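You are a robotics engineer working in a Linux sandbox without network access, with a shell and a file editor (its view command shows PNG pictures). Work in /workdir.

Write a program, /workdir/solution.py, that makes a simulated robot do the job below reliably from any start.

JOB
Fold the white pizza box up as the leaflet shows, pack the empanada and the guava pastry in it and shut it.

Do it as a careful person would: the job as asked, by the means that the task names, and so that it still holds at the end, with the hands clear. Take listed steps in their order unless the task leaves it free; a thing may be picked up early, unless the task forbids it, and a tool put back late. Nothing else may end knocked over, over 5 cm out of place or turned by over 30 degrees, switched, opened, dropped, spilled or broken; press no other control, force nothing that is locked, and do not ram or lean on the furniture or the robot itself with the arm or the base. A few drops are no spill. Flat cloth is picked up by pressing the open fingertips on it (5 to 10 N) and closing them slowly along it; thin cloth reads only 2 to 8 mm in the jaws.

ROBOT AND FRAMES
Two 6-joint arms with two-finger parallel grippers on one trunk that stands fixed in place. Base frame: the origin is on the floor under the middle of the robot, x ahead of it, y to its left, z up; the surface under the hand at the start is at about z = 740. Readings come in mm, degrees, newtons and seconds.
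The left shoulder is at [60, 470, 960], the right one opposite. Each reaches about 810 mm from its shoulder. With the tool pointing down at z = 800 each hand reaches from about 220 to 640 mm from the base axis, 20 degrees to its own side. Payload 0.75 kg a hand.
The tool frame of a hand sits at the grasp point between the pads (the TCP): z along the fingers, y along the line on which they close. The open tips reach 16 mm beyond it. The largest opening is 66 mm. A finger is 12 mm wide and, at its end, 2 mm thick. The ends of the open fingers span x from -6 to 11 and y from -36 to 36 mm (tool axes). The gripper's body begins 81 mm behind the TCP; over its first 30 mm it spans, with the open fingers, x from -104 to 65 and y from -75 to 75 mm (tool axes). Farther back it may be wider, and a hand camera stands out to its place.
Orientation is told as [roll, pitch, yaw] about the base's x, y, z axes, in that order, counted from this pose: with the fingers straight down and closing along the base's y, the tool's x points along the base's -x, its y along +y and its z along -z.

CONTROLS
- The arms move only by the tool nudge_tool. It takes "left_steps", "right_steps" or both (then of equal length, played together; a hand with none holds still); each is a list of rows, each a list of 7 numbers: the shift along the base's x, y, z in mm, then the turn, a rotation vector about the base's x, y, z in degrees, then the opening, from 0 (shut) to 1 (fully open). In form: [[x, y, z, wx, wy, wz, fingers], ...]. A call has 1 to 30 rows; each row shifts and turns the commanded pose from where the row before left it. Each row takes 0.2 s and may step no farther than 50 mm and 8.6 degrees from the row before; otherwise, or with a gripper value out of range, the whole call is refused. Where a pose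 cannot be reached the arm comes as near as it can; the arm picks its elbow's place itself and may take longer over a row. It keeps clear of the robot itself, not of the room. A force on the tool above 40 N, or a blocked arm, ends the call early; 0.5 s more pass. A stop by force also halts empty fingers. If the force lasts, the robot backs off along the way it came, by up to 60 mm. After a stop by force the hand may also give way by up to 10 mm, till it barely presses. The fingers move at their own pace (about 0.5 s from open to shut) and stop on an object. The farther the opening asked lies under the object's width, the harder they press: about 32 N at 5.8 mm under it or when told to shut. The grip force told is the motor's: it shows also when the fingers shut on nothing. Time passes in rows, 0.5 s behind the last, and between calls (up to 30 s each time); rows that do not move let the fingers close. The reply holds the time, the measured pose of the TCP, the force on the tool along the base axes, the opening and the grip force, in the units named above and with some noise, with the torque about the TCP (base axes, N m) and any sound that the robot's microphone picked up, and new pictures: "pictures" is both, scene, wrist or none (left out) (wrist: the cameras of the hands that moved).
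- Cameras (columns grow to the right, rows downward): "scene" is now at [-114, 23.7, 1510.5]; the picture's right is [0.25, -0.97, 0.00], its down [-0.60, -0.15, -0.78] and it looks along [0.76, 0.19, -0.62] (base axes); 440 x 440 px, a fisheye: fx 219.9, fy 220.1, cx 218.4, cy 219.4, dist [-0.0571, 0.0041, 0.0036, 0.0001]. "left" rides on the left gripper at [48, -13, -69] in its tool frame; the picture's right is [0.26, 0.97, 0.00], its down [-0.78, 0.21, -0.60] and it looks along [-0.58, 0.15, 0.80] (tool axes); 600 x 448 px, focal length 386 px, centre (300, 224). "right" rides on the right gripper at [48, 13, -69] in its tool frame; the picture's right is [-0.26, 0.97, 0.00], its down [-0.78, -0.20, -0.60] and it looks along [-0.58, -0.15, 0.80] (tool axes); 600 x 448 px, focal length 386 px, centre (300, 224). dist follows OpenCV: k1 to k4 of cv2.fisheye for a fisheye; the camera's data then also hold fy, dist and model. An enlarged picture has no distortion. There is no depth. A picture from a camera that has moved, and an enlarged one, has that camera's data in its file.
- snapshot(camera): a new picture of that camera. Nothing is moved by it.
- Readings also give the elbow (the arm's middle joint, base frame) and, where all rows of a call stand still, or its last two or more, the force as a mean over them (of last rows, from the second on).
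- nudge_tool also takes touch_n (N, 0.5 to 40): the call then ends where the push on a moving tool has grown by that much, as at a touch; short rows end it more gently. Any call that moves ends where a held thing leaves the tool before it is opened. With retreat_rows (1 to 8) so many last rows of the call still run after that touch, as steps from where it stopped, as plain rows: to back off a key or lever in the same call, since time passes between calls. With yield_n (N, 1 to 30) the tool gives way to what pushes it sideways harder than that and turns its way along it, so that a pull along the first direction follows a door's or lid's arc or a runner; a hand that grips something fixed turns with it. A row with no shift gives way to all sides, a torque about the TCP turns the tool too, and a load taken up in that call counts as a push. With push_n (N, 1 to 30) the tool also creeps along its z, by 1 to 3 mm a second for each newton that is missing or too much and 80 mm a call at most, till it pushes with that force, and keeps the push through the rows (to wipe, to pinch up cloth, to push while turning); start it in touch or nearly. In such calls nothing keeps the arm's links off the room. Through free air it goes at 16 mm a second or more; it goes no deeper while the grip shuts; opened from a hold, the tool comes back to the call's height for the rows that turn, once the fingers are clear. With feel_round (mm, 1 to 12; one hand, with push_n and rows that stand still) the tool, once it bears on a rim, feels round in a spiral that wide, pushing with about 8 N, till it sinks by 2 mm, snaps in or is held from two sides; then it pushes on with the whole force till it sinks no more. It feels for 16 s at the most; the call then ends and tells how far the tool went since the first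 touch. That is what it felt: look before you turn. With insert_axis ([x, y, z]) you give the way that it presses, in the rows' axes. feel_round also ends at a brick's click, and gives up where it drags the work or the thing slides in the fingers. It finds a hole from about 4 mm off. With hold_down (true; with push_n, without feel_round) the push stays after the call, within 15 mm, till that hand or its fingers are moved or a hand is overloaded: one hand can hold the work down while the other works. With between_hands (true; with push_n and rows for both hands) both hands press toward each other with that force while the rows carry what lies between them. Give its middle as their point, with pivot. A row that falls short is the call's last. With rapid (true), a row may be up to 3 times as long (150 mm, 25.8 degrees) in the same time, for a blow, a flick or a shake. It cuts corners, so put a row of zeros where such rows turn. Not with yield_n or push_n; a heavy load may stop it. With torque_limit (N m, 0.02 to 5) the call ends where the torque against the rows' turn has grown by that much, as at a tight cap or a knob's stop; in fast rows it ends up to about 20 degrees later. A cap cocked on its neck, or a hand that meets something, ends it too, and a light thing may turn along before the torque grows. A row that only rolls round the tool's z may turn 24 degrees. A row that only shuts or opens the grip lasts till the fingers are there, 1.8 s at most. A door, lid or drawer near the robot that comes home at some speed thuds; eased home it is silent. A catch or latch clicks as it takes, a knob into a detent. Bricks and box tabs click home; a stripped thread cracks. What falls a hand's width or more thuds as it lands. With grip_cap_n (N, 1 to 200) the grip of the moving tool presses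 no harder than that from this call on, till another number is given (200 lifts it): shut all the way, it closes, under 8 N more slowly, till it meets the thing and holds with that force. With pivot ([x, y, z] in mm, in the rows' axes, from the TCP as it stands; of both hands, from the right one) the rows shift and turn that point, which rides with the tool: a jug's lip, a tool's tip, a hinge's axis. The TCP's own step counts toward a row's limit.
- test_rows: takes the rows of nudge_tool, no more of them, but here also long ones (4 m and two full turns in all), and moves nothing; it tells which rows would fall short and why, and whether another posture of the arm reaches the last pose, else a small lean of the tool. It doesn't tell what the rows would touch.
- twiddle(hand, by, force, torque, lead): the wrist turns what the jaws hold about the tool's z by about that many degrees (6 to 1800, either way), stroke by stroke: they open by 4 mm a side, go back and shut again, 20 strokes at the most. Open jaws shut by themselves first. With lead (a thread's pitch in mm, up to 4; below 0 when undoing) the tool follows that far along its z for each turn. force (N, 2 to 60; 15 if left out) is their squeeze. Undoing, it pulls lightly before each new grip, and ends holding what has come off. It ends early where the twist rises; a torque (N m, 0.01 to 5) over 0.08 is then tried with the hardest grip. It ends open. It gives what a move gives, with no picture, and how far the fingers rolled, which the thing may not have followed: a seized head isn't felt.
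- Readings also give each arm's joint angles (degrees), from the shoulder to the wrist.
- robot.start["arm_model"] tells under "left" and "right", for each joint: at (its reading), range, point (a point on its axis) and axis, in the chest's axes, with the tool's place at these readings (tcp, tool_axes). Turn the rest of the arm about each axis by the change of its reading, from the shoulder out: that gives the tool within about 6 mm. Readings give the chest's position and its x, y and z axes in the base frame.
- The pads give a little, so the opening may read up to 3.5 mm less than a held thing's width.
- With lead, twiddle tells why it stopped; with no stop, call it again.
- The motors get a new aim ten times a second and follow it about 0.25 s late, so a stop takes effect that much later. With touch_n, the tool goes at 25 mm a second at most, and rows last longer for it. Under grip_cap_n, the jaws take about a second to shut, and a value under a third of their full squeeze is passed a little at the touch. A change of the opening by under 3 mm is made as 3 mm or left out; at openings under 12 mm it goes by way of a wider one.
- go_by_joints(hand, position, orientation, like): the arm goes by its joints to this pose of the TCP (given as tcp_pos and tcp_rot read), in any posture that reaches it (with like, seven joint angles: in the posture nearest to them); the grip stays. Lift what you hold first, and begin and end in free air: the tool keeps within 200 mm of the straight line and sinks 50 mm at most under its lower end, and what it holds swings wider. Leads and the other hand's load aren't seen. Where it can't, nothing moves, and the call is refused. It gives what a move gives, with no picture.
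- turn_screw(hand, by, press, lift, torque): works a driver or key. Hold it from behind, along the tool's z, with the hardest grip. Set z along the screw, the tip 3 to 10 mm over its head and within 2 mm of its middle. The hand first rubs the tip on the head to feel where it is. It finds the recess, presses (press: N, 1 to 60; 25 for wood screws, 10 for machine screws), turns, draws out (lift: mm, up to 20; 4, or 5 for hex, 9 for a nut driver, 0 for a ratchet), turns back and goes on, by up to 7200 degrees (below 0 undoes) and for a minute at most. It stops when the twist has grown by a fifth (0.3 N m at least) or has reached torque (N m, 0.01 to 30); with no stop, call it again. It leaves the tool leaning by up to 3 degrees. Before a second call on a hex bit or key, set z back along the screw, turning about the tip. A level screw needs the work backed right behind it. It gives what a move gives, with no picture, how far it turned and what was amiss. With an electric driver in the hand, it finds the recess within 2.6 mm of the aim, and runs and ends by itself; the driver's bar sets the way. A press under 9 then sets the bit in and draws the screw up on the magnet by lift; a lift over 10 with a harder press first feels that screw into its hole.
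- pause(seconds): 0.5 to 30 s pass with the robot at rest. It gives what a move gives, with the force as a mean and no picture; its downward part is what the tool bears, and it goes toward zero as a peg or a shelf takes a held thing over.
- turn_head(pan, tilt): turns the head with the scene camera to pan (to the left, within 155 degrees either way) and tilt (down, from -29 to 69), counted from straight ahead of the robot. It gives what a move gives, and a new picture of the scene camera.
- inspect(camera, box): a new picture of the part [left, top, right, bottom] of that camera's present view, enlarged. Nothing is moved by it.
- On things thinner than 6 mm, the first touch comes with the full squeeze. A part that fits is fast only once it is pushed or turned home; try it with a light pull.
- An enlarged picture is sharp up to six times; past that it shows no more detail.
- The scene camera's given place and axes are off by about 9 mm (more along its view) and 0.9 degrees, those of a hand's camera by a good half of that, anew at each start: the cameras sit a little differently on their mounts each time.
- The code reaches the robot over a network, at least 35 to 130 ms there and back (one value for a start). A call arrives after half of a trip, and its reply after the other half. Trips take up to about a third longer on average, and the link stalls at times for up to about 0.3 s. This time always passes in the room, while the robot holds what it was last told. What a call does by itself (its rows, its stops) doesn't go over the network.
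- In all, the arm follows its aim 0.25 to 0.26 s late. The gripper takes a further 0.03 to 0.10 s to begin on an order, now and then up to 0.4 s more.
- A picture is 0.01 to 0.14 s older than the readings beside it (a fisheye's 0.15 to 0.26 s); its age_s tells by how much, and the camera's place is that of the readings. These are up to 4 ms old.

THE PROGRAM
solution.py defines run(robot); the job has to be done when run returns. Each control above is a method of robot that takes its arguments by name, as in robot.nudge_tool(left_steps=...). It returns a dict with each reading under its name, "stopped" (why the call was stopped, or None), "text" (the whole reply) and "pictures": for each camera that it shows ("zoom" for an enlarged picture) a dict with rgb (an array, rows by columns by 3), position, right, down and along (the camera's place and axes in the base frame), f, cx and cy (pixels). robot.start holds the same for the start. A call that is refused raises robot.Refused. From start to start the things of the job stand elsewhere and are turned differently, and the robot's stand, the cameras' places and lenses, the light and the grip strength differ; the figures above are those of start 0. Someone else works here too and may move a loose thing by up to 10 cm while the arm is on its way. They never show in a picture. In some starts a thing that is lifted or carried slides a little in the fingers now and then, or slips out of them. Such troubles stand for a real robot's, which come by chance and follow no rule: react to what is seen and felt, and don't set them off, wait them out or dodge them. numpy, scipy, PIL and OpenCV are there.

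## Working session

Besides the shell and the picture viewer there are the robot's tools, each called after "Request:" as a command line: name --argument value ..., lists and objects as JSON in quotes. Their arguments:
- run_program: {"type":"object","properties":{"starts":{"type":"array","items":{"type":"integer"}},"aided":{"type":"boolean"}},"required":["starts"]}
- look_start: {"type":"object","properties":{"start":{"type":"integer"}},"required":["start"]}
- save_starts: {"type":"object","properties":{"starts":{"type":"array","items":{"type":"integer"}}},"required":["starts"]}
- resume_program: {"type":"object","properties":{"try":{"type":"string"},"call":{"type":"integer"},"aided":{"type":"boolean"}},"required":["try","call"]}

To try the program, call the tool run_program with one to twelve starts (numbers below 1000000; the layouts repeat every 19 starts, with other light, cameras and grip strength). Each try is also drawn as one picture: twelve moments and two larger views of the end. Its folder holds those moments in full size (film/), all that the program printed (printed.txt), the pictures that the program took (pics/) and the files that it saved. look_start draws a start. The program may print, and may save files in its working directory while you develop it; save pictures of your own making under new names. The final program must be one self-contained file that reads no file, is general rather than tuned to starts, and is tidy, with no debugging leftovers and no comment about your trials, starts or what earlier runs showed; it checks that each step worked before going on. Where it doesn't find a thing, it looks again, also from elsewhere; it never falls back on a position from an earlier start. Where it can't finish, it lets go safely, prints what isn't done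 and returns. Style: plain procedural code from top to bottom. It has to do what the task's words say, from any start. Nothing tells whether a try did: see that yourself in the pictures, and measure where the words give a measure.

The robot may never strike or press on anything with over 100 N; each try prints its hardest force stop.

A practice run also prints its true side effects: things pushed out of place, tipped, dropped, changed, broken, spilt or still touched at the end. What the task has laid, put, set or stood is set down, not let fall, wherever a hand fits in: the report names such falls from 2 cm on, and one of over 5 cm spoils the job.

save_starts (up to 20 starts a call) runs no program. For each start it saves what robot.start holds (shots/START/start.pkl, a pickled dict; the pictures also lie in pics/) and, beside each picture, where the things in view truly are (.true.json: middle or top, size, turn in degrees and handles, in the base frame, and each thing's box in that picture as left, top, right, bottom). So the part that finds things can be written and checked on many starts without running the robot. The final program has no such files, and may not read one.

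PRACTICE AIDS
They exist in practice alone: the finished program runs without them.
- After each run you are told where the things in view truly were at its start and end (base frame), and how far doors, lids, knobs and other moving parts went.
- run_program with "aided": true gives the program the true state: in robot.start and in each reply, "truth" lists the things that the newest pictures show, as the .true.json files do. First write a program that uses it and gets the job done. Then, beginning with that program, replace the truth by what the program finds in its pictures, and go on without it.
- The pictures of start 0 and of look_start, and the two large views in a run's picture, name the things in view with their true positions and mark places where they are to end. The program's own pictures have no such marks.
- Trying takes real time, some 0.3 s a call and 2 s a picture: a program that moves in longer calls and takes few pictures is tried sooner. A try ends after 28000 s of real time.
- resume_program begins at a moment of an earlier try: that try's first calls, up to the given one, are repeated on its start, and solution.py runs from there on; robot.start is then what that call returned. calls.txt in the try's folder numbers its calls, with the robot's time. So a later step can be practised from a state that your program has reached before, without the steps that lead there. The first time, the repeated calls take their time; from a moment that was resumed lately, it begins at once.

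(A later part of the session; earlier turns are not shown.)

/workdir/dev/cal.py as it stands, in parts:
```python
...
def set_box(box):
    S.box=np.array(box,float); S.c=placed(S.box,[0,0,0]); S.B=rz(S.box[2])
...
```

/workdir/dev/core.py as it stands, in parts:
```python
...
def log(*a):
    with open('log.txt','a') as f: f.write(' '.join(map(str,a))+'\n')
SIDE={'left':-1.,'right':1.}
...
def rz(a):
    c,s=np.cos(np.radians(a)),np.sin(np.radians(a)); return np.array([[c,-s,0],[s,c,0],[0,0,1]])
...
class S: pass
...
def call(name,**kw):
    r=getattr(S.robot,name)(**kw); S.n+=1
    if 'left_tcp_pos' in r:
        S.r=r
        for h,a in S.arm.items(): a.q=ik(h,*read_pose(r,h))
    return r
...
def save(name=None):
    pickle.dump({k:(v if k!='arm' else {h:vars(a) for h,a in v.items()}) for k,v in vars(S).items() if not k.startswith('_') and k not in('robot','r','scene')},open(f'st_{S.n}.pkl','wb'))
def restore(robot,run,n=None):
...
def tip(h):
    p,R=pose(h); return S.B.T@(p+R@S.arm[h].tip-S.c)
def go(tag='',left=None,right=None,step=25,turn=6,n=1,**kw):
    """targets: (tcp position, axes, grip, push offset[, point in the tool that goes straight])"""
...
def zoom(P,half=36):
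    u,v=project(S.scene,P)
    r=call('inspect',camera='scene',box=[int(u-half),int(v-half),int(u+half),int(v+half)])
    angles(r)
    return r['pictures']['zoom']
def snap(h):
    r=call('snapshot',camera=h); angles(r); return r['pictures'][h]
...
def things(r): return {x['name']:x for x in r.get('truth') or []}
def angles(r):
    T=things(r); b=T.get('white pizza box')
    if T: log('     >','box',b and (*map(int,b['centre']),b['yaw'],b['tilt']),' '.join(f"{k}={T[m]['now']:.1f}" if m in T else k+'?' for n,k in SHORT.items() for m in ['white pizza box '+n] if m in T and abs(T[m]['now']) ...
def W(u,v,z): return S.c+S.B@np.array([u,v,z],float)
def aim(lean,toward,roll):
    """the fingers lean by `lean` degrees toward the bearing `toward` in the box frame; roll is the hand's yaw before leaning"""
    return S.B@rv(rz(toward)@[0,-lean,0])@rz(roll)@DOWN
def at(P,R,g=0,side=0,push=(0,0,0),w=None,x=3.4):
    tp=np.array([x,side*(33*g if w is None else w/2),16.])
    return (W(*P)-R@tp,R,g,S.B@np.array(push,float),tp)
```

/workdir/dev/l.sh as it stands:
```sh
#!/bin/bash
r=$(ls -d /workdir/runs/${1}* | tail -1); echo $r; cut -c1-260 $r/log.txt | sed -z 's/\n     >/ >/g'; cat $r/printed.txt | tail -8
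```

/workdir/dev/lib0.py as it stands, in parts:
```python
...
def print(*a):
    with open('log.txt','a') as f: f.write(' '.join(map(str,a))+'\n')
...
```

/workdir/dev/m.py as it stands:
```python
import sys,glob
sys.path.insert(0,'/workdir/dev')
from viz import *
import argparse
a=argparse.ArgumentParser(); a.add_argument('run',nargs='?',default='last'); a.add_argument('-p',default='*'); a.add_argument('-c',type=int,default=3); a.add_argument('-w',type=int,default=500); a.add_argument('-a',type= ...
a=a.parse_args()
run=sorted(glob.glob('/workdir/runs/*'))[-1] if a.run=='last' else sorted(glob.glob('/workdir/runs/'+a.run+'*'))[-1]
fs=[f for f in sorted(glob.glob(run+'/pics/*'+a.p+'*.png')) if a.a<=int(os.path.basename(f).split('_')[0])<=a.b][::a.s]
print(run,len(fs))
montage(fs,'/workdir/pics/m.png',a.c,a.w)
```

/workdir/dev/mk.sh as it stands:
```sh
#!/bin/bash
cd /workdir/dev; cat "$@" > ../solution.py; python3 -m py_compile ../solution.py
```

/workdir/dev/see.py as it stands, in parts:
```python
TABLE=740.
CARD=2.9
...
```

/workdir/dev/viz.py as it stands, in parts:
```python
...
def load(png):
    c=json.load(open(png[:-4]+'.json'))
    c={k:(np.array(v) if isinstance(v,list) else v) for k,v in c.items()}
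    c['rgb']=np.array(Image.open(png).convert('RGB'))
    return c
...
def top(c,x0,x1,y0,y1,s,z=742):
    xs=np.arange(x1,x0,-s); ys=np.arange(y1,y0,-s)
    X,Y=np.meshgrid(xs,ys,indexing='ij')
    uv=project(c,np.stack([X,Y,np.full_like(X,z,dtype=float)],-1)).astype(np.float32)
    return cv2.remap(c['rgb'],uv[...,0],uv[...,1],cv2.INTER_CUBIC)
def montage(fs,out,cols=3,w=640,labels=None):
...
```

```bash
cd /workdir; cat dev/viz.py; python3 - <<'E'
import json,glob
for s in range(19):
    names={}
    for f in glob.glob(f'shots/{s}/pics/*.true.json'):
        d=json.load(open(f)); 
        for x in (d if isinstance(d,list) else d.get('things',d)): names[x['name']]=x
    print(s,[(n,x.get('centre'),x.get('size'),x.get('yaw'),x.get('tilt')) for n,x in names.items() if 'pizza box' not in n and n not in('empanada','guava pastry','small baking sheet')])
E
```

```text
import json,pickle,glob,os
import numpy as np, cv2
from PIL import Image, ImageDraw
def load(png):
    c=json.load(open(png[:-4]+'.json'))
    c={k:(np.array(v) if isinstance(v,list) else v) for k,v in c.items()}
    c['rgb']=np.array(Image.open(png).convert('RGB'))
    return c
def project(c,P):
    d=np.asarray(P,float)-c['position']
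    x,y,z=d@c['right'],d@c['down'],d@c['along']
    if c.get('model')=='fisheye':
        r=np.hypot(x,y)+1e-9; th=np.arctan2(r,z); k=c['dist']
        td=th*(1+k[0]*th**2+k[1]*th**4+k[2]*th**6+k[3]*th**8)
        return np.stack([c['cx']+c['f']*td*x/r,c['cy']+c['fy']*td*y/r],-1)
    z=np.maximum(z,1e-3)
    return np.stack([c['cx']+c['f']*x/z,c['cy']+c['f']*y/z],-1)
def top(c,x0,x1,y0,y1,s,z=742):
    xs=np.arange(x1,x0,-s); ys=np.arange(y1,y0,-s)
    X,Y=np.meshgrid(xs,ys,indexing='ij')
    uv=project(c,np.stack([X,Y,np.full_like(X,z,dtype=float)],-1)).astype(np.float32)
    return cv2.remap(c['rgb'],uv[...,0],uv[...,1],cv2.INTER_CUBIC)
def montage(fs,out,cols=3,w=640,labels=None):
    ims=[Image.open(f).convert('RGB') if isinstance(f,str) else Image.fromarray(f) for f in fs]
    ims=[im.resize((w,int(im.height*w/im.width)),Image.LANCZOS) for im in ims]
    h=max(i.height for i in ims)
    W=Image.new('RGB',(w*cols,h*((len(ims)+cols-1)//cols)))
    d=ImageDraw.Draw(W)
    for i,im in enumerate(ims):
        W.paste(im,((i%cols)*w,(i//cols)*h))
        t=labels[i] if labels else (os.path.basename(fs[i]) if isinstance(fs[i],str) else str(i))
        d.rectangle([(i%cols)*w,(i//cols)*h,(i%cols)*w+7*len(t)+4,(i//cols)*h+12],fill=(0,0,0))
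        d.text(((i%cols)*w+2,(i//cols)*h),t,fill=(255,255,0))
    W.save(out)
0 []
1 []
2 []
3 []
4 []
5 []
6 []
7 []
8 []
9 []
10 []
11 []
12 []
13 []
14 []
15 []
16 []
17 []
18 []
```

```bash
cd /workdir; cat > dev/a11.py <<'E'
import sys; sys.path.insert(0,'/workdir/dev')
from viz import *
ims=[]
for s in range(19):
    c=load(glob.glob(f'/workdir/shots/{s}/pics/*scene.png')[0])
    im=top(c,150,900,-500,700,3.).copy()
    for x in range(200,900,100): cv2.line(im,(0,int((900-x)/3)),(8 if x!=500 else 400,int((900-x)/3)),(255,0,0),1)
    for y in range(-400,700,100): cv2.line(im,(int((700-y)/3),242),(int((700-y)/3),250 if y else 0),(255,0,0),1)
    ims.append(im)
montage(ims,'/workdir/pics/m.png',4,480)
E
python3 dev/a11.py
```

```text
(no output)
```

View /workdir/pics/m.png

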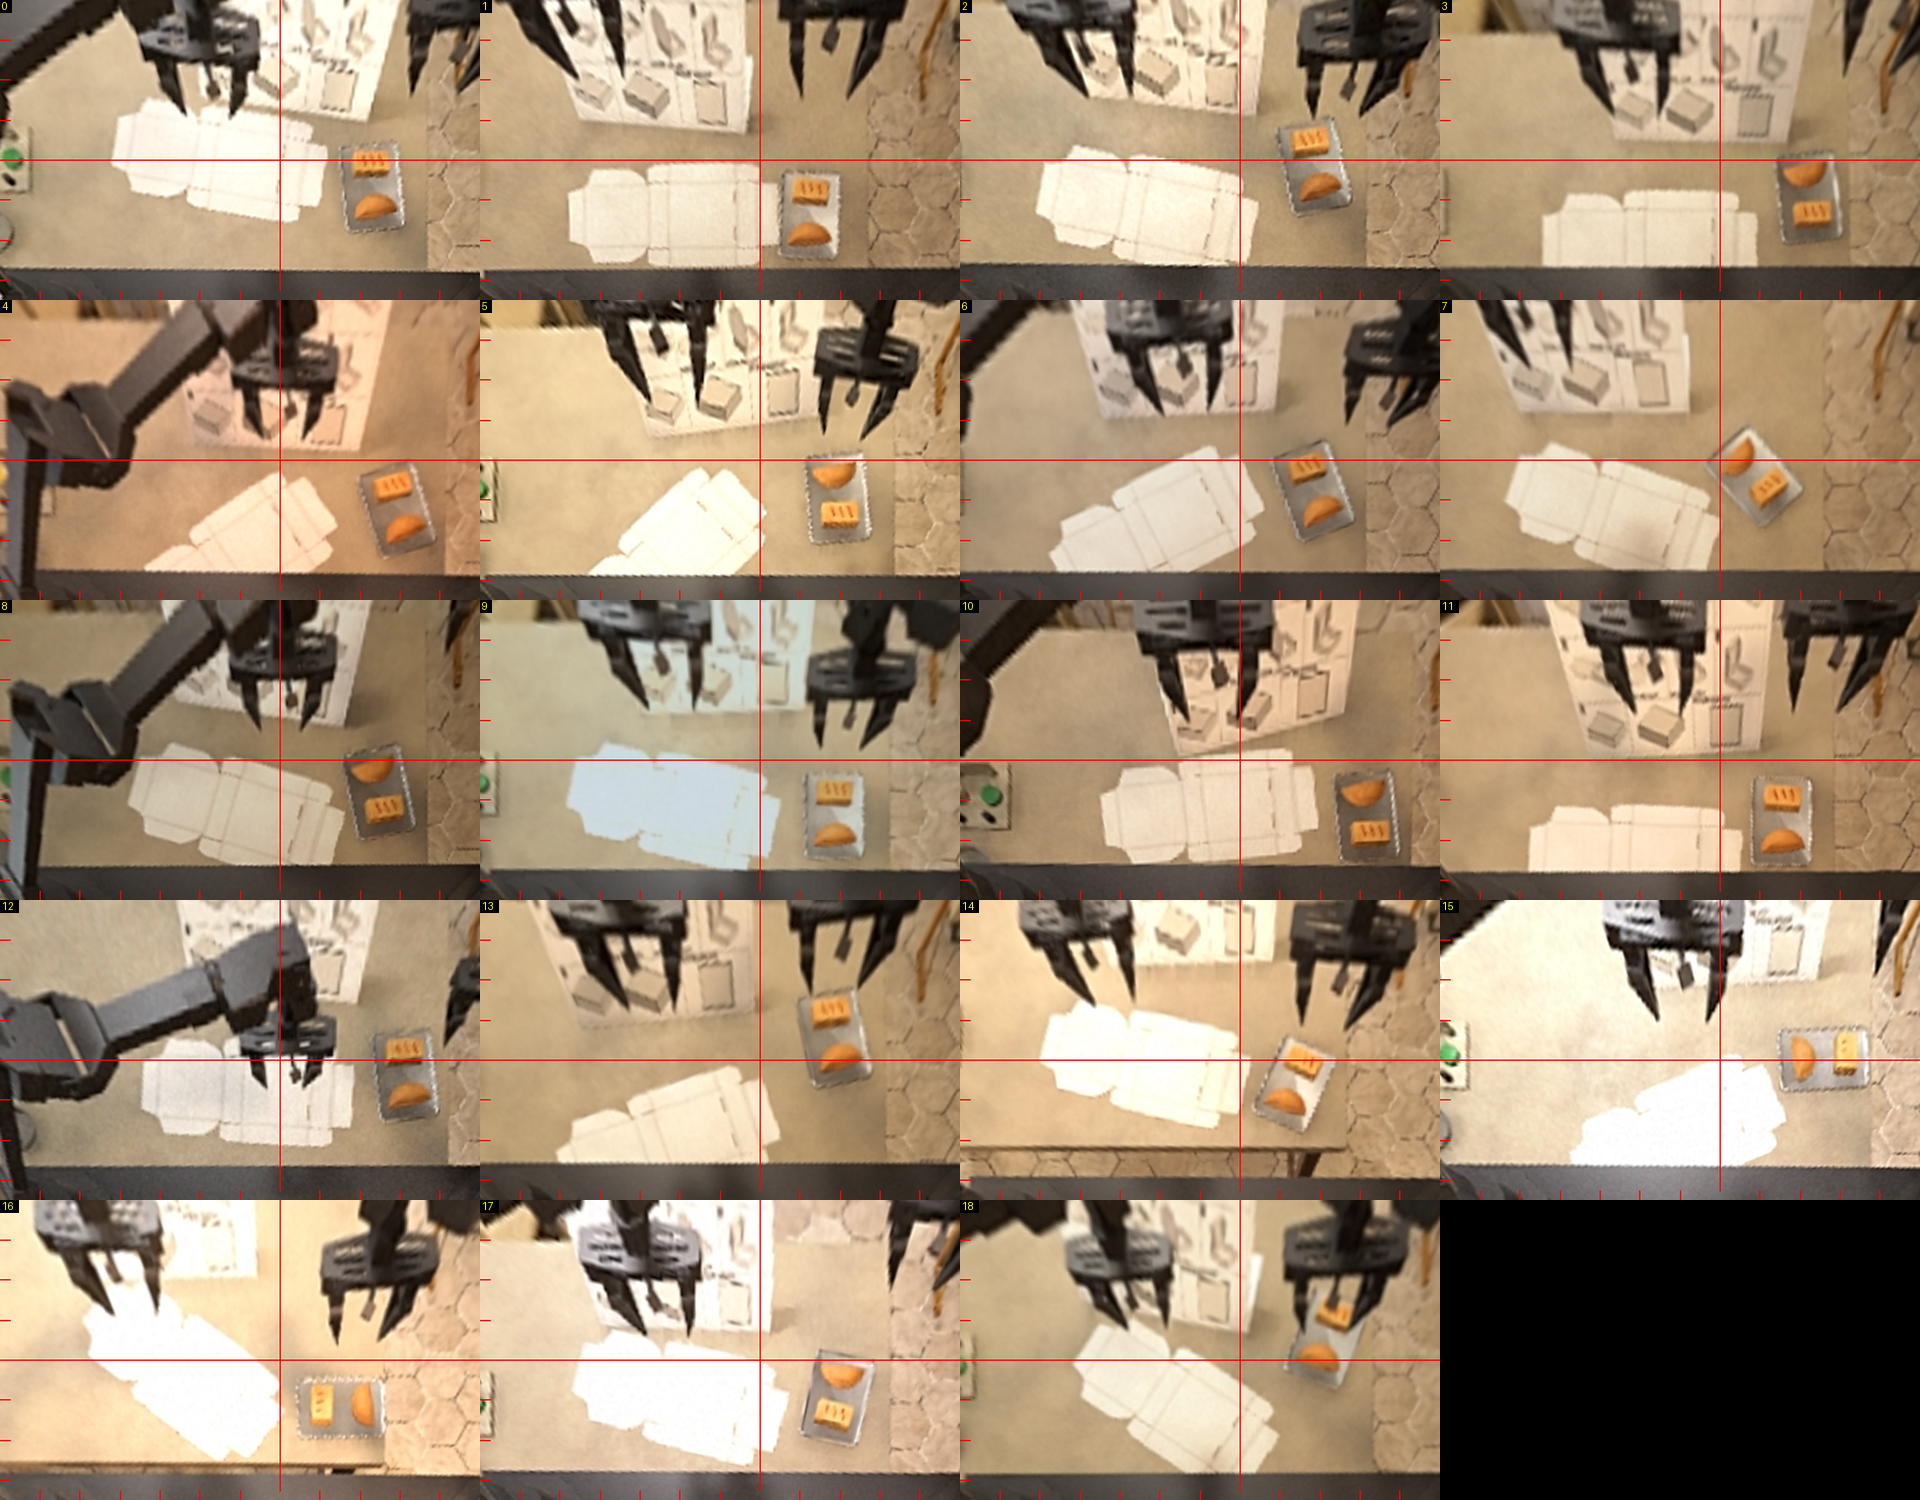

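```bash
cd /workdir/dev; cat > e6.py <<'E'
def run(robot):
    restore(robot,'020',21)
    R0=aim(12,180,-90); u=81.7
    def arc(a,r=38):
        t=np.radians(a); return at((u+r*np.cos(t),30,.5+r*np.sin(t)),R0,1,1)
    def out(a): go('out',left=[arc(b) for b in range(a-20,20,-20)],step=20,rest=2)
    def fold(a,rest=0): go('a%d'%a,left=[arc(min(a,b)) for b in range(60,a+20,20)],step=20,rest=rest)
    angles(call('pause',seconds=15))
    out(105)
    for i in range(2): fold(105); out(105)
    fold(142); out(142)
    fold(142); angles(call('pause',seconds=15)); out(142)
E
./mk.sh core.py see.py cal.py e6.py
```

```text
(no output)
```

Request:
resume_program --try "020_start9" --call 21 --aided true

```text
start 9: the program ran to its end; ended at 84 s after 11 calls; force stops 0; side effects: takeout is still touched; picture: runs/021_start9/film.png
truly, at the start (base frame, mm): white pizza box middle [366.0, 150.0, 741.0], turned -13.0 degrees; empanada middle [306.0, -184.0, 755.0], turned -84.0 degrees; white pizza box inside top [367.0, 152.0, 743.0], turned -13.0 degrees; guava pastry middle [406.0, -183.0, 755.0], turned -94.0 degrees; small baking sheet middle [356.0, -184.0, 744.0], turned -90.0 degrees; white pizza box inner wall middle [330.0, -11.0, 741.0], turned to 0.0 degrees (shut 90.0, open 0.0); white pizza box wall top middle [336.0, 16.0, 741.0], turned to -0.0 degrees (shut 90.0, open 0.0); white pizza box front wall middle [342.0, 42.0, 741.0], turned to -0.0 degrees (shut 90.0, open 0.0); white pizza box right front ear middle [444.0, 17.0, 741.0], turned to -0.0 degrees (shut 90.0, open 0.0); white pizza box left side middle [263.0, 174.0, 741.0], turned to 0.0 degrees (shut 90.0, open 0.0); white pizza box left front ear middle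 [239.0, 64.0, 741.0], turned to -0.0 degrees (shut 90.0, open 0.0); white pizza box back wall middle [391.0, 258.0, 741.0], turned to -0.0 degrees (shut 90.0, open 0.0); white pizza box right side middle [469.0, 127.0, 741.0], turned to 0.0 degrees (shut 90.0, open 0.0); white pizza box left back ear middle [288.0, 281.0, 741.0], turned to 0.0 degrees (shut 90.0, open 0.0); white pizza box right back ear middle [494.0, 235.0, 741.0], turned to 0.0 degrees (shut 90.0, open 0.0); white pizza box lid middle [414.0, 361.0, 741.0], turned to 0.0 degrees (shut 90.0, open 0.0)
truly, at the end (base frame, mm): white pizza box middle [361.0, 155.0, 741.0], turned -10.0 degrees; empanada middle [306.0, -184.0, 755.0], turned -84.0 degrees; white pizza box inside top [361.0, 157.0, 743.0], turned -10.0 degrees; guava pastry middle [406.0, -183.0, 755.0], turned -94.0 degrees; white pizza box right side middle [446.0, 140.0, 765.0], turned to 76.9 degrees (shut 90.0, open 0.0); white pizza box front wall middle [342.0, 46.0, 742.0], turned to 0.1 degrees (shut 90.0, open 0.0); white pizza box wall top middle [337.0, 19.0, 742.0], turned to -0.0 degrees (shut 90.0, open 0.0); white pizza box right back ear middle [465.0, 249.0, 765.0], turned to 0.0 degrees (shut 90.0, open 0.0); white pizza box left front ear middle [237.0, 63.0, 742.0], turned to 0.0 degrees (shut 90.0, open 0.0); white pizza box left side middle [256.0, 173.0, 742.0], turned to 0.1 degrees (shut 90.0, open 0.0); white pizza box inner wall middle [332.0, -7.0, 742.0], turned to -0.0 degrees (shut 90.0, open 0.0); white pizza box right front ear middle [427.0, 30.0, 765.0], turned to 0.0 degrees (shut 90.0, open 0.0); white pizza box back wall middle [380.0, 264.0, 741.0], turned to 0.0 degrees (shut 90.0, open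 0.0); white pizza box left back ear middle [276.0, 282.0, 742.0], turned to 0.0 degrees (shut 90.0, open 0.0); white pizza box right lid wing middle [492.0, 355.0, 742.0], turned to -0.0 degrees (shut 90.0, open 0.0); white pizza box lid middle [398.0, 368.0, 742.0], turned to -0.0 degrees (shut 90.0, open 0.0)
truly, parts that move: white pizza box inner wall turns from 90 (shut) to 0 (open) degrees: 0 at the start, 0 to 0 on the way, -0 at the end; white pizza box wall top turns from 90 (shut) to 0 (open) degrees: -0 at the start, -0 to -0 on the way, -0 at the end; white pizza box front wall turns from 90 (shut) to 0 (open) degrees: -0 at the start, -0 to 0.1 on the way, 0.1 at the end; white pizza box right front ear turns from 90 (shut) to 0 (open) degrees: -0 at the start, -0 to -0 on the way, 0 at the end; white pizza box left side turns from 90 (shut) to 0 (open) degrees: 0 at the start, 0 to 0.1 on the way, 0.1 at the end; white pizza box left front ear turns from 90 (shut) to 0 (open) degrees: -0 at the start, -0 to -0 on the way, 0 at the end; white pizza box back wall turns from 90 (shut) to 0 (open) degrees: -0 at the start, -0 to -0 on the way, 0 at the end; white pizza box right side turns from 90 (shut) to 0 (open) degrees: 0 at the start, 0 to 130.6 on the way, 76.9 at the end
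```

```bash
cd /workdir; dev/l.sh; cat runs/020_start9/calls.txt | sed -n '18,24p'
```

```text
/workdir/runs/021_start9
     > box (361, 155, 741, -10.0, 0) RS=94.3
23 out l at 116.2,30.4,15.4 err 0.1,0.4,-1.2 F -13,7,2 w66 r538  > box (361, 155, 741, -10.0, 0) RS=54.6
24 a105 l at 73.5,30.0,33.3 err 1.6,-0.0,-3.9 F 17,-7,-4 w66 r499  > box (361, 155, 741, -10.0, 0) RS=92.8
25 out l at 117.2,30.0,14.7 err 1.0,0.0,-1.9 F -14,6,1 w66 r539  > box (361, 155, 741, -10.0, 0) RS=54.6
26 a105 l at 72.9,29.9,33.3 err 1.0,-0.1,-3.9 F 17,-6,-5 w66 r499  > box (361, 155, 741, -10.0, 0) RS=94.0
27 out l at 115.7,30.4,15.7 err -0.4,0.4,-0.8 F -14,5,3 w66 r537  > box (361, 155, 741, -10.0, 0) RS=54.6
28 a142 l at 55.6,28.8,27.2 err 3.8,-1.2,3.3 F 11,-5,2 w66 r480  > box (361, 155, 741, -10.0, 0) RS=126.9
29 out l at 118.4,29.7,13.9 err 1.5,-0.3,-0.8 F -14,4,1 w66 r541  > box (361, 155, 741, -10.0, 0) RS=63.4
30 a142 l at 54.7,29.9,25.3 err 3.0,-0.1,1.4 F 13,-4,2 w66 r480  > box (361, 155, 741, -10.0, 0) RS=130.6 > box (361, 155, 741, -10.0, 0) RS=129.9
32 out l at 117.9,31.0,13.6 err 0.9,1.0,-1.2 F -15,6,1 w66 r539  > box (361, 155, 741, -10.0, 0) RS=76.9
18 31.0 s nudge_tool
19 32.6 s nudge_tool
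20 34.1 s nudge_tool
21 35.5 s nudge_tool
22 37.7 s nudge_tool
23 39.9 s nudge_tool
24 41.3 s nudge_tool
```

```bash
cd /workdir/dev; cat > e6.py <<'E'
def run(robot):
    restore(robot,'020',40)
    RH=aim(30,90,90); R0=aim(12,180,-90); LH=aim(10,-90,-90)
    go('up',left=[at((138,30,70),R0,1,1),at((0,200,60),LH,0)],right=[at((-25,-55,30),RH,1),at((0,-120,30),RH,0)],step=40,pictures='scene')
    set_box(S.box+[-7,6,4])
    RH=aim(30,90,90); LH=aim(10,-90,-90)
    go('down',left=[at((0,200,10),LH),at((0,200,3),LH,push=(0,0,-10))],right=[at((0,-120,10),RH),at((0,-120,3),RH,push=(0,0,-10))],step=20)
    for d in ([20,0,0],[20,-10,0],[0,0,9]):
        set_box(S.box+d)
        go('drag',left=at((0,200,3),LH,push=(0,0,-10)),right=at((0,-120,3),RH,push=(0,0,-10)),step=8,pictures='scene')
        log(S.box)
E
./mk.sh core.py see.py cal.py e6.py
```

```text
(no output)
```

Request:
resume_program --try "020_start9" --call 40 --aided true

```text
start 9: the program ran to its end; ended at 92 s after 5 calls; force stops 0; side effects: takeout front is still touched; takeout lid is still touched; picture: runs/022_start9/film.png
truly, at the start (base frame, mm): white pizza box middle [366.0, 150.0, 741.0], turned -13.0 degrees; empanada middle [306.0, -184.0, 755.0], turned -84.0 degrees; white pizza box inside top [367.0, 152.0, 743.0], turned -13.0 degrees; guava pastry middle [406.0, -183.0, 755.0], turned -94.0 degrees; small baking sheet middle [356.0, -184.0, 744.0], turned -90.0 degrees; white pizza box inner wall middle [330.0, -11.0, 741.0], turned to 0.0 degrees (shut 90.0, open 0.0); white pizza box wall top middle [336.0, 16.0, 741.0], turned to -0.0 degrees (shut 90.0, open 0.0); white pizza box front wall middle [342.0, 42.0, 741.0], turned to -0.0 degrees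 (shut 90.0, open 0.0); white pizza box right front ear middle [444.0, 17.0, 741.0], turned to -0.0 degrees (shut 90.0, open 0.0); white pizza box left side middle [263.0, 174.0, 741.0], turned to 0.0 degrees (shut 90.0, open 0.0); white pizza box left front ear middle [239.0, 64.0, 741.0], turned to -0.0 degrees (shut 90.0, open 0.0); white pizza box back wall middle [391.0, 258.0, 741.0], turned to -0.0 degrees (shut 90.0, open 0.0); white pizza box right side middle [469.0, 127.0, 741.0], turned to 0.0 degrees (shut 90.0, open 0.0); white pizza box left back ear middle [288.0, 281.0, 741.0], turned to 0.0 degrees (shut 90.0, open 0.0); white pizza box right back ear middle [494.0, 235.0, 741.0], turned to 0.0 degrees (shut 90.0, open 0.0); white pizza box lid middle [414.0, 361.0, 741.0], turned to 0.0 degrees (shut 90.0, open 0.0)
truly, at the end (base frame, mm): white pizza box middle [398.0, 150.0, 741.0], turned -6.0 degrees; empanada middle [306.0, -184.0, 755.0], turned -84.0 degrees; white pizza box inside top [398.0, 152.0, 743.0], turned -6.0 degrees; guava pastry middle [406.0, -183.0, 755.0], turned -94.0 degrees; white pizza box front wall middle [387.0, 40.0, 741.0], turned to -0.1 degrees (shut 90.0, open 0.0); white pizza box wall top middle [384.0, 13.0, 741.0], turned to 0.9 degrees (shut 90.0, open 0.0); white pizza box lid middle [419.0, 365.0, 741.0], turned to 0.0 degrees (shut 90.0, open 0.0); white pizza box inner wall middle [381.0, -14.0, 742.0], turned to -0.0 degrees (shut 90.0, open 0.0); white pizza box right front ear middle [475.0, 29.0, 765.0], turned to -5.3 degrees (shut 90.0, open 0.0); white pizza box left lid wing middle [324.0, 378.0, 742.0], turned to 0.2 degrees (shut 90.0, open 0.0); white pizza box back wall middle [409.0,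 260.0, 741.0], turned to -0.0 degrees (shut 90.0, open 0.0); white pizza box left front ear middle [282.0, 49.0, 742.0], turned to 0.1 degrees (shut 90.0, open 0.0); white pizza box lid flap middle [429.0, 466.0, 742.0], turned to 0.4 degrees (shut 90.0, open 0.0); white pizza box left back ear middle [304.0, 270.0, 742.0], turned to 0.1 degrees (shut 90.0, open 0.0); white pizza box right back ear middle [497.0, 251.0, 765.0], turned to -5.3 degrees (shut 90.0, open 0.0); white pizza box right side middle [483.0, 142.0, 765.0], turned to 79.5 degrees (shut 90.0, open 0.0)
truly, parts that move: white pizza box inner wall turns from 90 (shut) to 0 (open) degrees: 0 at the start, 0 to 0 on the way, -0 at the end; white pizza box wall top turns from 90 (shut) to 0 (open) degrees: -0 at the start, -0 to 0.9 on the way, 0.9 at the end; white pizza box front wall turns from 90 (shut) to 0 (open) degrees: -0 at the start, -0.1 to -0 on the way, -0.1 at the end; white pizza box right front ear turns from 90 (shut) to 0 (open) degrees: -0 at the start, -16.4 to -0 on the way, -5.3 at the end; white pizza box left side turns from 90 (shut) to 0 (open) degrees: 0 at the start, 0 to 0.1 on the way, 0.1 at the end; white pizza box left front ear turns from 90 (shut) to 0 (open) degrees: -0 at the start, -0 to 0.1 on the way, 0.1 at the end; white pizza box back wall turns from 90 (shut) to 0 (open) degrees: -0 at the start, -0.1 to 0.1 on the way, -0 at the end; white pizza box right side turns from 90 (shut) to 0 (open) degrees: 0 at the start, 0 to 141.6 on the way, 79.5 at the end
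```

```bash
cd /workdir; dev/l.sh
```

```text
/workdir/runs/022_start9
41 up l at 0.3,200.0,58.2 err 0.3,-0.0,-1.8 F 10,-0,-4 w0 r368 
41 up r at 0.6,-120.3,26.6 err 0.6,-0.3,-3.4 F 4,11,-4 w0 r477  > box (359, 154, 742, -9.0, 0) RS=79.5 RBE=-5.3 RFE=-5.3
42 down l at -2.7,201.2,3.7 err -2.7,1.2,0.7 F -3,2,22 w0 r337 
42 down r at -0.1,-121.7,3.1 err -0.1,-1.7,0.1 F -4,-11,21 w0 r483  > box (359, 154, 741, -9.0, 0) RBE=-5.3 RFE=-5.3 WT=0.6
43 drag l at -4.5,201.5,3.7 err -4.5,1.5,0.7 F -17,2,23 w0 r356 
43 drag r at -7.8,-117.1,3.3 err -7.8,2.9,0.3 F -11,-14,18 w0 r495  > box (372, 157, 742, -10.0, 0) RBE=-5.3 RFE=-5.3 WT=0.7
[374.2 159.   -8.6]
44 drag l at -2.9,203.8,4.0 err -2.9,3.8,1.0 F -14,5,22 w0 r379 
44 drag r at -10.1,-114.1,3.0 err -10.1,5.9,0.0 F -10,-5,13 w0 r500  > box (391, 150, 742, -11.0, 0) RBE=-5.3 RFE=-5.3 WT=0.8
[394.2 149.   -8.6]
45 drag l at 2.6,201.8,4.5 err 2.6,1.8,1.5 F 12,-0,3 w0 r349 
45 drag r at -9.6,-112.2,3.2 err -9.6,7.8,0.2 F -12,-6,14 w0 r510  > box (398, 150, 741, -6.0, 0) RBE=-5.3 RFE=-5.3 WT=0.9
[394.2 149.    0.4]
```

```bash
cd /workdir/dev; python3 - <<'E'
s=open('core.py').read()
old=s[s.index("def at(P,R"):]
new='''def at(P,R,g=0,side=0,push=(0,0,0),depth=0):
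    tp=np.array([3.4,side*33*g,16.-depth])
    return (W(*P)-R@tp,R,g,S.B@np.array(push,float),tp)
def truth_box(off=(-4.8,3.0,.4)):
    T=things(call('snapshot',camera='scene')); P,Q=[[0,0]],[T['white pizza box']['centre'][:2]] if 'white pizza box' in T else None
    if Q is None: P,Q=[],[]
    for n,p in(('left side',(-81.5,0)),('right side',(81.5,0)),('front wall',(0,-86.3)),('back wall',(0,86.3))):
        if 'white pizza box '+n in T: P.append(p); Q.append(T['white pizza box '+n]['pivot'][:2])
    P,Q=np.array(P,float)@[1,1j],np.array(Q,float)@[1,1j]
    a=np.angle(((Q-Q.mean())*np.conj(P-P.mean())).sum()); c=Q.mean()-P.mean()*np.exp(1j*a)
    set_box(np.array([c.real,c.imag,np.degrees(a)])+off); log('TRUE',S.box,len(P)); save()
def shots(h='both'):
    zoom(W(0,40,30),50)
    for k in SIDE:
        if h in(k,'both'): snap(k)
    save()
'''
s=s.replace(old,new)
open('core.py','w').write(s)
E
cat > fold.py <<'E'
def stick(h,lean=25): return aim(lean,75*SIDE[h],90*SIDE[h])
def raised(h,z):
    p,R=S.arm[h].goal; t=S.arm[h].tip; return (p+[0,0,max(0,TABLE+z-(p+R@[3.4,0,16])[2])],R,S.arm[h].grip,np.zeros(3),t)
def hold(h,u,v,force=20,over=70,lean=25):
    R=stick(h,lean); return [raised(h,over),at((u,v,over),R),at((u,v,10),R),at((u,v,CARD),R,push=(0,0,-force))]
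def drag(target,grips):
    start=S.box.copy(); move=np.array(target)-start
    go('grab',step=30,**{h:hold(h,*p,8) for h,p in grips.items()})
    first={h:W(*tip(h)) for h in grips}; way={h:[] for h in grips}
    for f in np.linspace(0,1,2+int(abs(move[2])/12))[1:]:
        set_box(start+f*move)
        for h,p in grips.items():
            d=S.B.T@(W(*p,0)-first[h])*[1,1,0]; way[h].append(at((*p,CARD),stick(h),push=d/max(np.linalg.norm(d),8)*5+[0,0,-8]))
    go('drag',step=12,**way)
def blade(bearing,roll,along):
    d=rz(bearing)[:,0]
    def place(r,z,out=0,up=0,lean=12):
        R=aim(lean,bearing+180,roll)
        return at(rz(bearing)@[r,along,z],R,1,np.sign(R[:,1]@S.B@d),d*out+[0,0,up])
    return place,d
def scoop(h,place,d,edge):
    go('land',step=10,**{h:[place(edge+9,4),place(edge+9,.5,0,-3)]})
    go('push',n=3,**{h:place(edge,.5,-10,-2)})
    edge,z0=tip(h)@d,tip(h)[2]
    for z in (7,10,12,14):
        go('tap',n=2,**{h:place(edge-1,z,-10)})
        if tip(h)[2]>z0+1.6: break
    go('out',n=3,**{h:place(edge+3,tip(h)[2]+1)})
    go('push',n=2,**{h:[place(edge+3,.5,0,-4),place(edge,.5,-10,-3)]})
    return tip(h)@d
def fold_side(s):
    place,d=blade(90-90*s,-90,20*s)
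    go('pre',left=[raised('left',75),place(138,75),place(138,20)],right=hold('right',-20*s,-55),step=35)
    hinge=scoop('left',place,d,129)-47.5
    def arc(a,r=47.5,f=0,g=0):
        t=np.radians(a); return place(hinge+r*np.cos(t),.5+r*np.sin(t),-f*np.cos(t)-g*np.sin(t),g*np.cos(t))
    go('lift',left=[arc(a,47.5,8,3) for a in(15,30,45)],step=4)
    go('over',left=[arc(60,40)]+[arc(a,38) for a in(80,100,120,140,155)],step=9,rest=12)
    go('off',left=[arc(120,42),arc(90,55),arc(90,75)],step=25)
def fold_ears(h):
    e=-SIDE[h]; R=stick(h,25)
    for s in(1,-1):
        def arc(a,z=45,r=35):
            t=np.radians(a); return at((s*(90-r*np.sin(t)),e*(83.5+r*np.cos(t)),z),R,depth=25)
        go('ear',step=30,**{h:[raised(h,70),arc(-50,95,42),arc(-50,45,42)]})
        go('ear',step=14,rest=8,**{h:[arc(a) for a in(-20,10,40,70,95,115)]})
        go('off',step=25,**{h:[arc(80),arc(55),arc(50,95)]})
E
cat > e6.py <<'E'
def run(robot):
    restore(robot,'/workdir/runs/010_start9/state_a.pkl'); log(S.box)
    truth_box()
    drag([345,150,0],{'left':(0,200),'right':(0,-120)})
    truth_box()
    fold_side(1)
    truth_box()
    drag([400,150,0],{'left':(0,200),'right':(0,-120)})
    truth_box(); shots()
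    fold_side(-1)
    truth_box()
    drag([345,115,0],{'left':(0,200),'right':(0,-120)})
    truth_box(); shots()
    go('hold',left=hold('left',0,45),right=raised('right',70),step=35)
    fold_ears('right')
    go('hold',right=hold('right',0,-30),left=raised('left',70),step=35)
    fold_ears('left')
    truth_box(); shots()
E
./mk.sh core.py see.py cal.py fold.py e6.py
```

```text
(no output)
```

Request:
resume_program --try "010_start9" --call 8 --aided true

```text
start 9: the program ran to its end; ended at 113 s after 55 calls; force stops 3, the hardest at 40 N; side effects: none; picture: runs/023_start9/film.png
truly, at the start (base frame, mm): white pizza box middle [366.0, 150.0, 741.0], turned -13.0 degrees; empanada middle [306.0, -184.0, 755.0], turned -84.0 degrees; white pizza box inside top [367.0, 152.0, 743.0], turned -13.0 degrees; guava pastry middle [406.0, -183.0, 755.0], turned -94.0 degrees; small baking sheet middle [356.0, -184.0, 744.0], turned -90.0 degrees; white pizza box inner wall middle [330.0, -11.0, 741.0], turned to 0.0 degrees (shut 90.0, open 0.0); white pizza box wall top middle [336.0, 16.0, 741.0], turned to -0.0 degrees (shut 90.0, open 0.0); white pizza box front wall middle [342.0, 42.0, 741.0], turned to -0.0 degrees (shut 90.0, open 0.0); white pizza box right front ear middle [444.0, 17.0, 741.0], turned to -0.0 degrees (shut 90.0, open 0.0); white pizza box left side middle [263.0, 174.0, 741.0], turned to 0.0 degrees (shut 90.0, open 0.0); white pizza box left front ear middle [239.0, 64.0, 741.0], turned to -0.0 degrees (shut 90.0, open 0.0); white pizza box back wall middle [391.0, 258.0, 741.0], turned to -0.0 degrees (shut 90.0, open 0.0); white pizza box right side middle [469.0, 127.0, 741.0], turned to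 0.0 degrees (shut 90.0, open 0.0); white pizza box left back ear middle [288.0, 281.0, 741.0], turned to 0.0 degrees (shut 90.0, open 0.0); white pizza box right back ear middle [494.0, 235.0, 741.0], turned to 0.0 degrees (shut 90.0, open 0.0); white pizza box lid middle [414.0, 361.0, 741.0], turned to 0.0 degrees (shut 90.0, open 0.0)
truly, at the end (base frame, mm): white pizza box middle [416.0, 159.0, 741.0], turned -3.0 degrees; empanada middle [306.0, -184.0, 755.0], turned -84.0 degrees; white pizza box inside top [416.0, 161.0, 743.0], turned -3.0 degrees; guava pastry middle [406.0, -183.0, 755.0], turned -94.0 degrees; white pizza box left back ear middle [316.0, 274.0, 742.0], turned to 0.1 degrees (shut 90.0, open 0.0); white pizza box front wall middle [410.0, 48.0, 742.0], turned to 0.1 degrees (shut 90.0, open 0.0); white pizza box right side middle [508.0, 154.0, 763.0], turned to 61.9 degrees (shut 90.0, open 0.0); white pizza box back wall middle [421.0, 270.0, 741.0], turned to -0.0 degrees (shut 90.0, open 0.0); white pizza box wall top middle [409.0, 21.0, 742.0], turned to 0.1 degrees (shut 90.0, open 0.0); white pizza box left side middle [310.0, 164.0, 742.0], turned to 0.6 degrees (shut 90.0, open 0.0); white pizza box right front ear middle [503.0, 42.0, 763.0], turned to 0.0 degrees (shut 90.0, open 0.0); white pizza box left front ear middle [305.0, 52.0, 742.0], turned to 0.0 degrees (shut 90.0, open 0.0); white pizza box inner wall middle [408.0, -6.0, 742.0], turned to -0.1 degrees (shut 90.0, open 0.0); white pizza box left lid wing middle [331.0, 383.0, 742.0], turned to 0.3 degrees (shut 90.0, open 0.0); white pizza box lid middle [426.0, 375.0, 741.0], turned to -0.0 degrees (shut 90.0, open 0.0); white pizza box right back ear middle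 [514.0, 264.0, 762.0], turned to -1.4 degrees (shut 90.0, open 0.0)
truly, parts that move: white pizza box inner wall turns from 90 (shut) to 0 (open) degrees: 0 at the start, -0.1 to 0 on the way, -0.1 at the end; white pizza box wall top turns from 90 (shut) to 0 (open) degrees: -0 at the start, -0 to 1.4 on the way, 0.1 at the end; white pizza box front wall turns from 90 (shut) to 0 (open) degrees: -0 at the start, -0.1 to 0.9 on the way, 0.1 at the end; white pizza box right front ear turns from 90 (shut) to 0 (open) degrees: -0 at the start, -3.5 to -0 on the way, 0 at the end; white pizza box left side turns from 90 (shut) to 0 (open) degrees: 0 at the start, 0 to 4.2 on the way, 0.6 at the end; white pizza box left front ear turns from 90 (shut) to 0 (open) degrees: -0 at the start, -0 to -0 on the way, 0 at the end; white pizza box back wall turns from 90 (shut) to 0 (open) degrees: -0 at the start, -0.1 to 0.4 on the way, -0 at the end; white pizza box right side turns from 90 (shut) to 0 (open) degrees: 0 at the start, 0 to 136.3 on the way, 61.9 at the end
```

```bash
cd /workdir; dev/l.sh
```

```text
/workdir/runs/023_start9
[361.2 153.  -12.6]
TRUE [361.6 153.4 -12.6] 5
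10 grab l at -2.3,200.0,4.4 err -2.3,-0.0,1.5 F -4,3,23 w0 r342 
10 grab r at -0.7,-121.3,2.8 err -0.7,-1.3,-0.1 F -2,-6,23 w0 r488  > box (366, 150, 741, -13.0, 0) WT=0.8
11 drag l at 3.4,201.1,5.1 err 3.4,1.1,2.2 F 11,3,5 w0 r265 
11 drag r at 3.3,-120.1,2.7 err 3.3,-0.1,-0.2 F -10,-7,12 w0 r491  > box (363, 148, 742, -5.0, 0) WT=1.3 FLAP=0.5
TRUE [358.2 151.   -4.3] 3
13 pre l at 136.2,20.6,20.2 err -1.8,0.6,0.2 F -10,5,3 w66 r548 
13 pre r at -22.4,-57.3,3.1 err -2.4,-2.3,0.2 F -2,-5,26 w0 r541  > box (363, 147, 741, -4.0, 0) FW=0.9 WT=1.3
14 land l at 136.5,20.3,0.5 err -1.5,0.3,-0.0 F -2,2,10 w66 r548  > box (363, 147, 741, -4.0, 0) FW=0.9 WT=1.3
15 push l at 128.7,19.1,0.6 err -0.3,-0.9,0.1 F 17,-4,1 w66 r540  > box (363, 147, 741, -4.0, 0) FW=0.9 WT=1.3
16 tap l at 126.2,22.1,0.7 err -1.5,2.1,-6.3 F 22,-5,-6 w66 r539  > box (361, 149, 741, -3.0, 0) FW=0.9 WT=1.2
17 tap l at 125.8,22.8,2.5 err -1.8,2.8,-7.5 F 22,-5,-6 w66 r539  > box (361, 149, 741, -3.0, 0) RS=2.2 FW=0.9 WT=1.2
18 out l at 132.6,19.8,2.3 err 1.0,-0.2,-1.3 F -13,7,4 w66 r543  > box (361, 149, 741, -3.0, 0) RS=1.1 FW=0.9 WT=1.2
19 push l at 129.5,20.0,0.4 err 0.8,-0.0,-0.1 F 18,-5,7 w66 r541  > box (361, 149, 741, -3.0, 0) RS=1.1 FW=0.9 WT=1.2
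20 lift l at 114.5,26.2,24.9 err -1.1,6.2,-9.2 F 20,-4,-7 w66 r531  > box (356, 152, 741, -1.0, 0) RS=31.1 FW=0.8 WT=1.2
21 over l at 52.8,21.7,21.6 err 5.2,1.7,5.0 F 6,0,10 w66 r473  > box (356, 152, 741, 0.0, 0) RS=136.3 RBE=-3.4 RFE=-3.5 FW=0.5 WT=1.2
22 off l at 81.7,21.3,71.1 err -0.3,1.3,-4.4 F 2,-2,-5 w66 r507  > box (356, 152, 741, 0.0, 0) RS=74.9 RBE=-1.0 RFE=-1.0 FW=0.5 WT=1.2
TRUE [350.8 155.4   0.1] 5
24 grab l at -2.9,201.0,4.3 err -2.9,1.0,1.4 F -9,7,27 w0 r267 
24 grab r at -1.0,-122.0,2.7 err -1.0,-2.0,-0.2 F -2,-4,16 w0 r497  > box (354, 146, 741, 0.0, 0) RBE=-1.0 RFE=-1.0 WT=1.4 FLAP=0.5
25 drag l at 1.2,199.9,4.7 err 1.2,-0.1,1.8 F -12,1,15 w0 r319 
25 drag r at 1.9,-120.0,2.4 err 1.9,-0.0,-0.5 F -10,-6,9 w0 r522  > box (401, 142, 742, -1.0, 0) RS=74.5 RBE=-1.0 RFE=-1.0 WT=1.1 FLAP=0.5
TRUE [396.1 144.7  -0.2] 4 > box (401, 142, 742, -1.0, 0) RS=74.5 RBE=-1.0 RFE=-1.0 WT=1.1 FLAP=0.5 > box (401, 142, 742, -1.0, 0) RS=74.5 RBE=-1.0 RFE=-1.0 WT=1.1 FLAP=0.5 > box (401, 142, 742, -1.0, 0) RS=74.5 RBE=-1.0 RFE=-1.0 WT=1.1 FLAP=0.5
30 pre l at -136.6,19.7,20.7 err 1.4,-0.3,0.7 F 1,-0,4 w66 r360 
30 pre r at 17.6,-57.3,2.2 err -2.4,-2.3,-0.7 F -12,-16,25 w0 r578  > box (402, 142, 741, -1.0, 0) RS=74.5 RBE=-1.0 RFE=-1.0 WT=1.1
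31 land l at -138.5,21.9,0.6 err -0.5,1.9,0.1 F 1,-0,15 w66 r358  > box (402, 142, 741, -1.0, 0) RS=74.5 RBE=-1.0 RFE=-1.0 WT=1.1
32 push l at -128.2,20.7,0.7 err 0.8,0.7,0.2 F -16,10,8 w66 r364  > box (403, 142, 741, -1.0, 0) RS=74.5 RBE=-1.0 RFE=-1.0 WT=1.1
33 tap l at -125.3,23.4,4.4 err 1.9,3.4,-2.6 F -8,4,-10 w66 r366  > box (406, 142, 741, -2.0, 0) LS=4.2 RS=74.5 RBE=-1.0 RFE=-1.0 WT=1.1
34 out l at -132.7,22.8,2.0 err -1.5,2.8,-3.4 F 3,-3,2 w66 r362  > box (406, 142, 741, -2.0, 0) LS=1.0 RS=74.5 RBE=-1.0 RFE=-1.0 WT=1.1
35 push l at -124.5,20.6,2.7 err 3.7,0.6,2.2 F -9,3,-2 w66 r365  > box (407, 142, 741, -2.0, 0) LS=1.3 RS=74.5 RBE=-1.0 RFE=-1.0 WT=1.1
36 lift l at -101.9,20.4,37.6 err 8.6,0.4,3.5 F -2,0,-7 w66 r377  > box (408, 143, 741, -3.0, 0) LS=0.6 RS=74.5 RBE=-1.0 RFE=-1.0 WT=1.1
37 over l at -39.9,19.8,17.1 err 2.6,-0.2,0.5 F -5,5,4 w66 r419  > box (411, 141, 741, -3.0, 0) LS=0.6 RS=74.5 RBE=-1.0 RFE=-1.0 WT=1.1
   text: ['stopped in row 4 (left hand): the force on the tool passed its limit at 40 N (the readings are from after the stop); the commanded pose is now the measured one']
38 off l at -87.7,38.3,25.9 err 0.0,0.0,0.0 F 1,-1,1 w66 r401 STOP > box (403, 148, 741, -4.0, 0) LS=0.6 RS=74.4 RBE=-1.0 RFE=-1.0 WT=1.1
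TRUE [398.  151.2  -3.2] 5
   text: ['stopped in row 6 (right hand): the force on the tool passed its limit at 40 N (the readings are from after the stop); the commanded pose is now the measured one']
40 grab l at -49.3,34.9,83.2 err 0.0,0.0,0.0 F -7,7,0 w0 r390 STOP
40 grab r at 19.9,-51.5,73.2 err 0.0,0.0,0.0 F -2,-2,-1 w10 r582 STOP > box (403, 148, 742, -4.0, 0) LS=0.6 RS=74.4 RBE=-1.0 RFE=-1.0 WT=1.1
41 drag l at -1.8,194.5,4.7 err -1.8,-5.5,1.8 F 1,-6,11 w0 r270 
41 drag r at -3.2,-122.3,3.6 err -3.2,-2.3,0.7 F 6,10,-6 w0 r460  > box (403, 150, 742, -4.0, 0) LS=0.6 RBE=-1.0 RFE=-1.0
TRUE [398.3 152.6  -3.5] 4 > box (403, 150, 742, -4.0, 0) LS=0.6 RBE=-1.0 RFE=-1.0 > box (403, 150, 742, -4.0, 0) LS=0.6 RBE=-1.0 RFE=-1.0 > box (403, 150, 742, -4.0, 0) LS=0.6 RBE=-1.0 RFE=-1.0
46 hold l at -0.4,44.7,4.7 err -0.4,-0.3,1.8 F -5,8,34 w0 r373 
46 hold r at -39.3,-152.8,87.1 err 4.2,7.8,17.1 F 3,5,-2 w0 r468  > box (403, 151, 741, -4.0, 0) LS=0.6 RS=74.3 RBE=-1.0 RFE=-1.0 LID=-0.5
47 ear r at 122.0,-105.4,69.8 err -0.1,5.1,24.8 F 3,4,3 w0 r603  > box (403, 151, 741, -4.0, 0) LS=0.6 RS=74.3 RBE=-1.0 RFE=-1.0 LID=-0.5
48 ear r at 60.0,-61.8,69.6 err 1.7,6.9,24.6 F -11,-16,2 w0 r600  > box (403, 151, 741, -4.0, 0) LS=0.6 RS=74.9 RBE=-1.0 LID=-0.5
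49 off r at 66.1,-99.9,110.3 err 3.0,6.1,15.3 F -0,0,-5 w0 r578  > box (403, 151, 741, -4.0, 0) LS=0.6 RS=74.9 RBE=-1.0 LID=-0.5
50 ear r at -121.1,-104.8,67.7 err 1.1,5.7,22.7 F 1,2,3 w0 r481  > box (403, 151, 741, -4.0, 0) LS=0.6 RS=74.9 RBE=-1.0 LID=-0.5
51 ear r at -56.8,-62.2,68.9 err 1.5,6.5,23.9 F -5,-13,2 w0 r544  > box (403, 150, 741, -4.0, 0) LS=0.6 RS=74.9 RBE=-1.0 LID=-0.5
52 off r at -61.8,-101.4,110.7 err 1.3,4.5,15.7 F 0,0,-6 w0 r512  > box (403, 150, 741, -4.0, 0) LS=0.6 RS=74.9 RBE=-1.0 LID=-0.5
53 hold l at 2.5,53.3,57.1 err 2.5,8.3,-12.9 F 5,2,-24 w0 r378 
53 hold r at 4.5,-7.6,78.1 err 4.5,22.4,75.2 F -2,1,37 w0 r592  > box (401, 152, 741, -4.0, 0) LS=0.6 RS=74.9 RBE=-1.0
   text: ['stopped in row 5 (left hand): the force on the tool passed its limit at 40 N (the readings are from after the stop) (hand on the other arm); the commanded pose is now the measured one']
54 ear l at 30.8,66.7,67.2 err 0.0,0.0,0.0 F 8,-3,-4 w0 r414 STOP > box (401, 152, 741, -4.0, 0) LS=0.6 RS=74.9 RBE=-1.0
55 ear l at 63.1,65.0,58.8 err 4.8,-3.7,13.8 F -9,3,3 w0 r422  > box (416, 159, 741, -3.0, 0) LS=0.6 RS=61.9 RBE=-1.4
56 off l at 68.7,103.3,106.7 err 5.5,-2.7,11.7 F -1,-0,-7 w0 r420  > box (416, 159, 741, -3.0, 0) LS=0.6 RS=61.9 RBE=-1.4
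57 ear l at -119.2,109.0,58.4 err 3.0,-1.5,13.4 F 2,0,3 w0 r239  > box (416, 159, 741, -3.0, 0) LS=0.6 RS=61.9 RBE=-1.4
58 ear l at -53.4,65.2,58.5 err 4.9,-3.5,13.5 F -5,4,4 w0 r316  > box (416, 159, 741, -3.0, 0) LS=0.6 RS=61.9 RBE=-1.4
59 off l at -57.8,103.2,108.3 err 5.4,-2.8,13.3 F -1,-1,-7 w0 r302  > box (416, 159, 741, -3.0, 0) LS=0.6 RS=61.9 RBE=-1.4
TRUE [411.  161.8  -2.3] 5 > box (416, 159, 741, -3.0, 0) LS=0.6 RS=61.9 RBE=-1.4 > box (416, 159, 741, -3.0, 0) LS=0.6 RS=61.9 RBE=-1.4 > box (416, 159, 741, -3.0, 0) LS=0.6 RS=61.9 RBE=-1.4
```

```bash
cd /workdir; python3 dev/m.py 023 -a 27 -b 45 -c 3 -w 640; ls runs/023_start9/pics | grep png
```

```text
/workdir/runs/023_start9 5
013_scene.png
017_scene.png
031_scene.png
034_scene.png
035_zoom.png
036_left.png
037_right.png
050_scene.png
053_scene.png
054_zoom.png
055_left.png
056_right.png
077_scene.png
078_zoom.png
079_left.png
080_right.png
```

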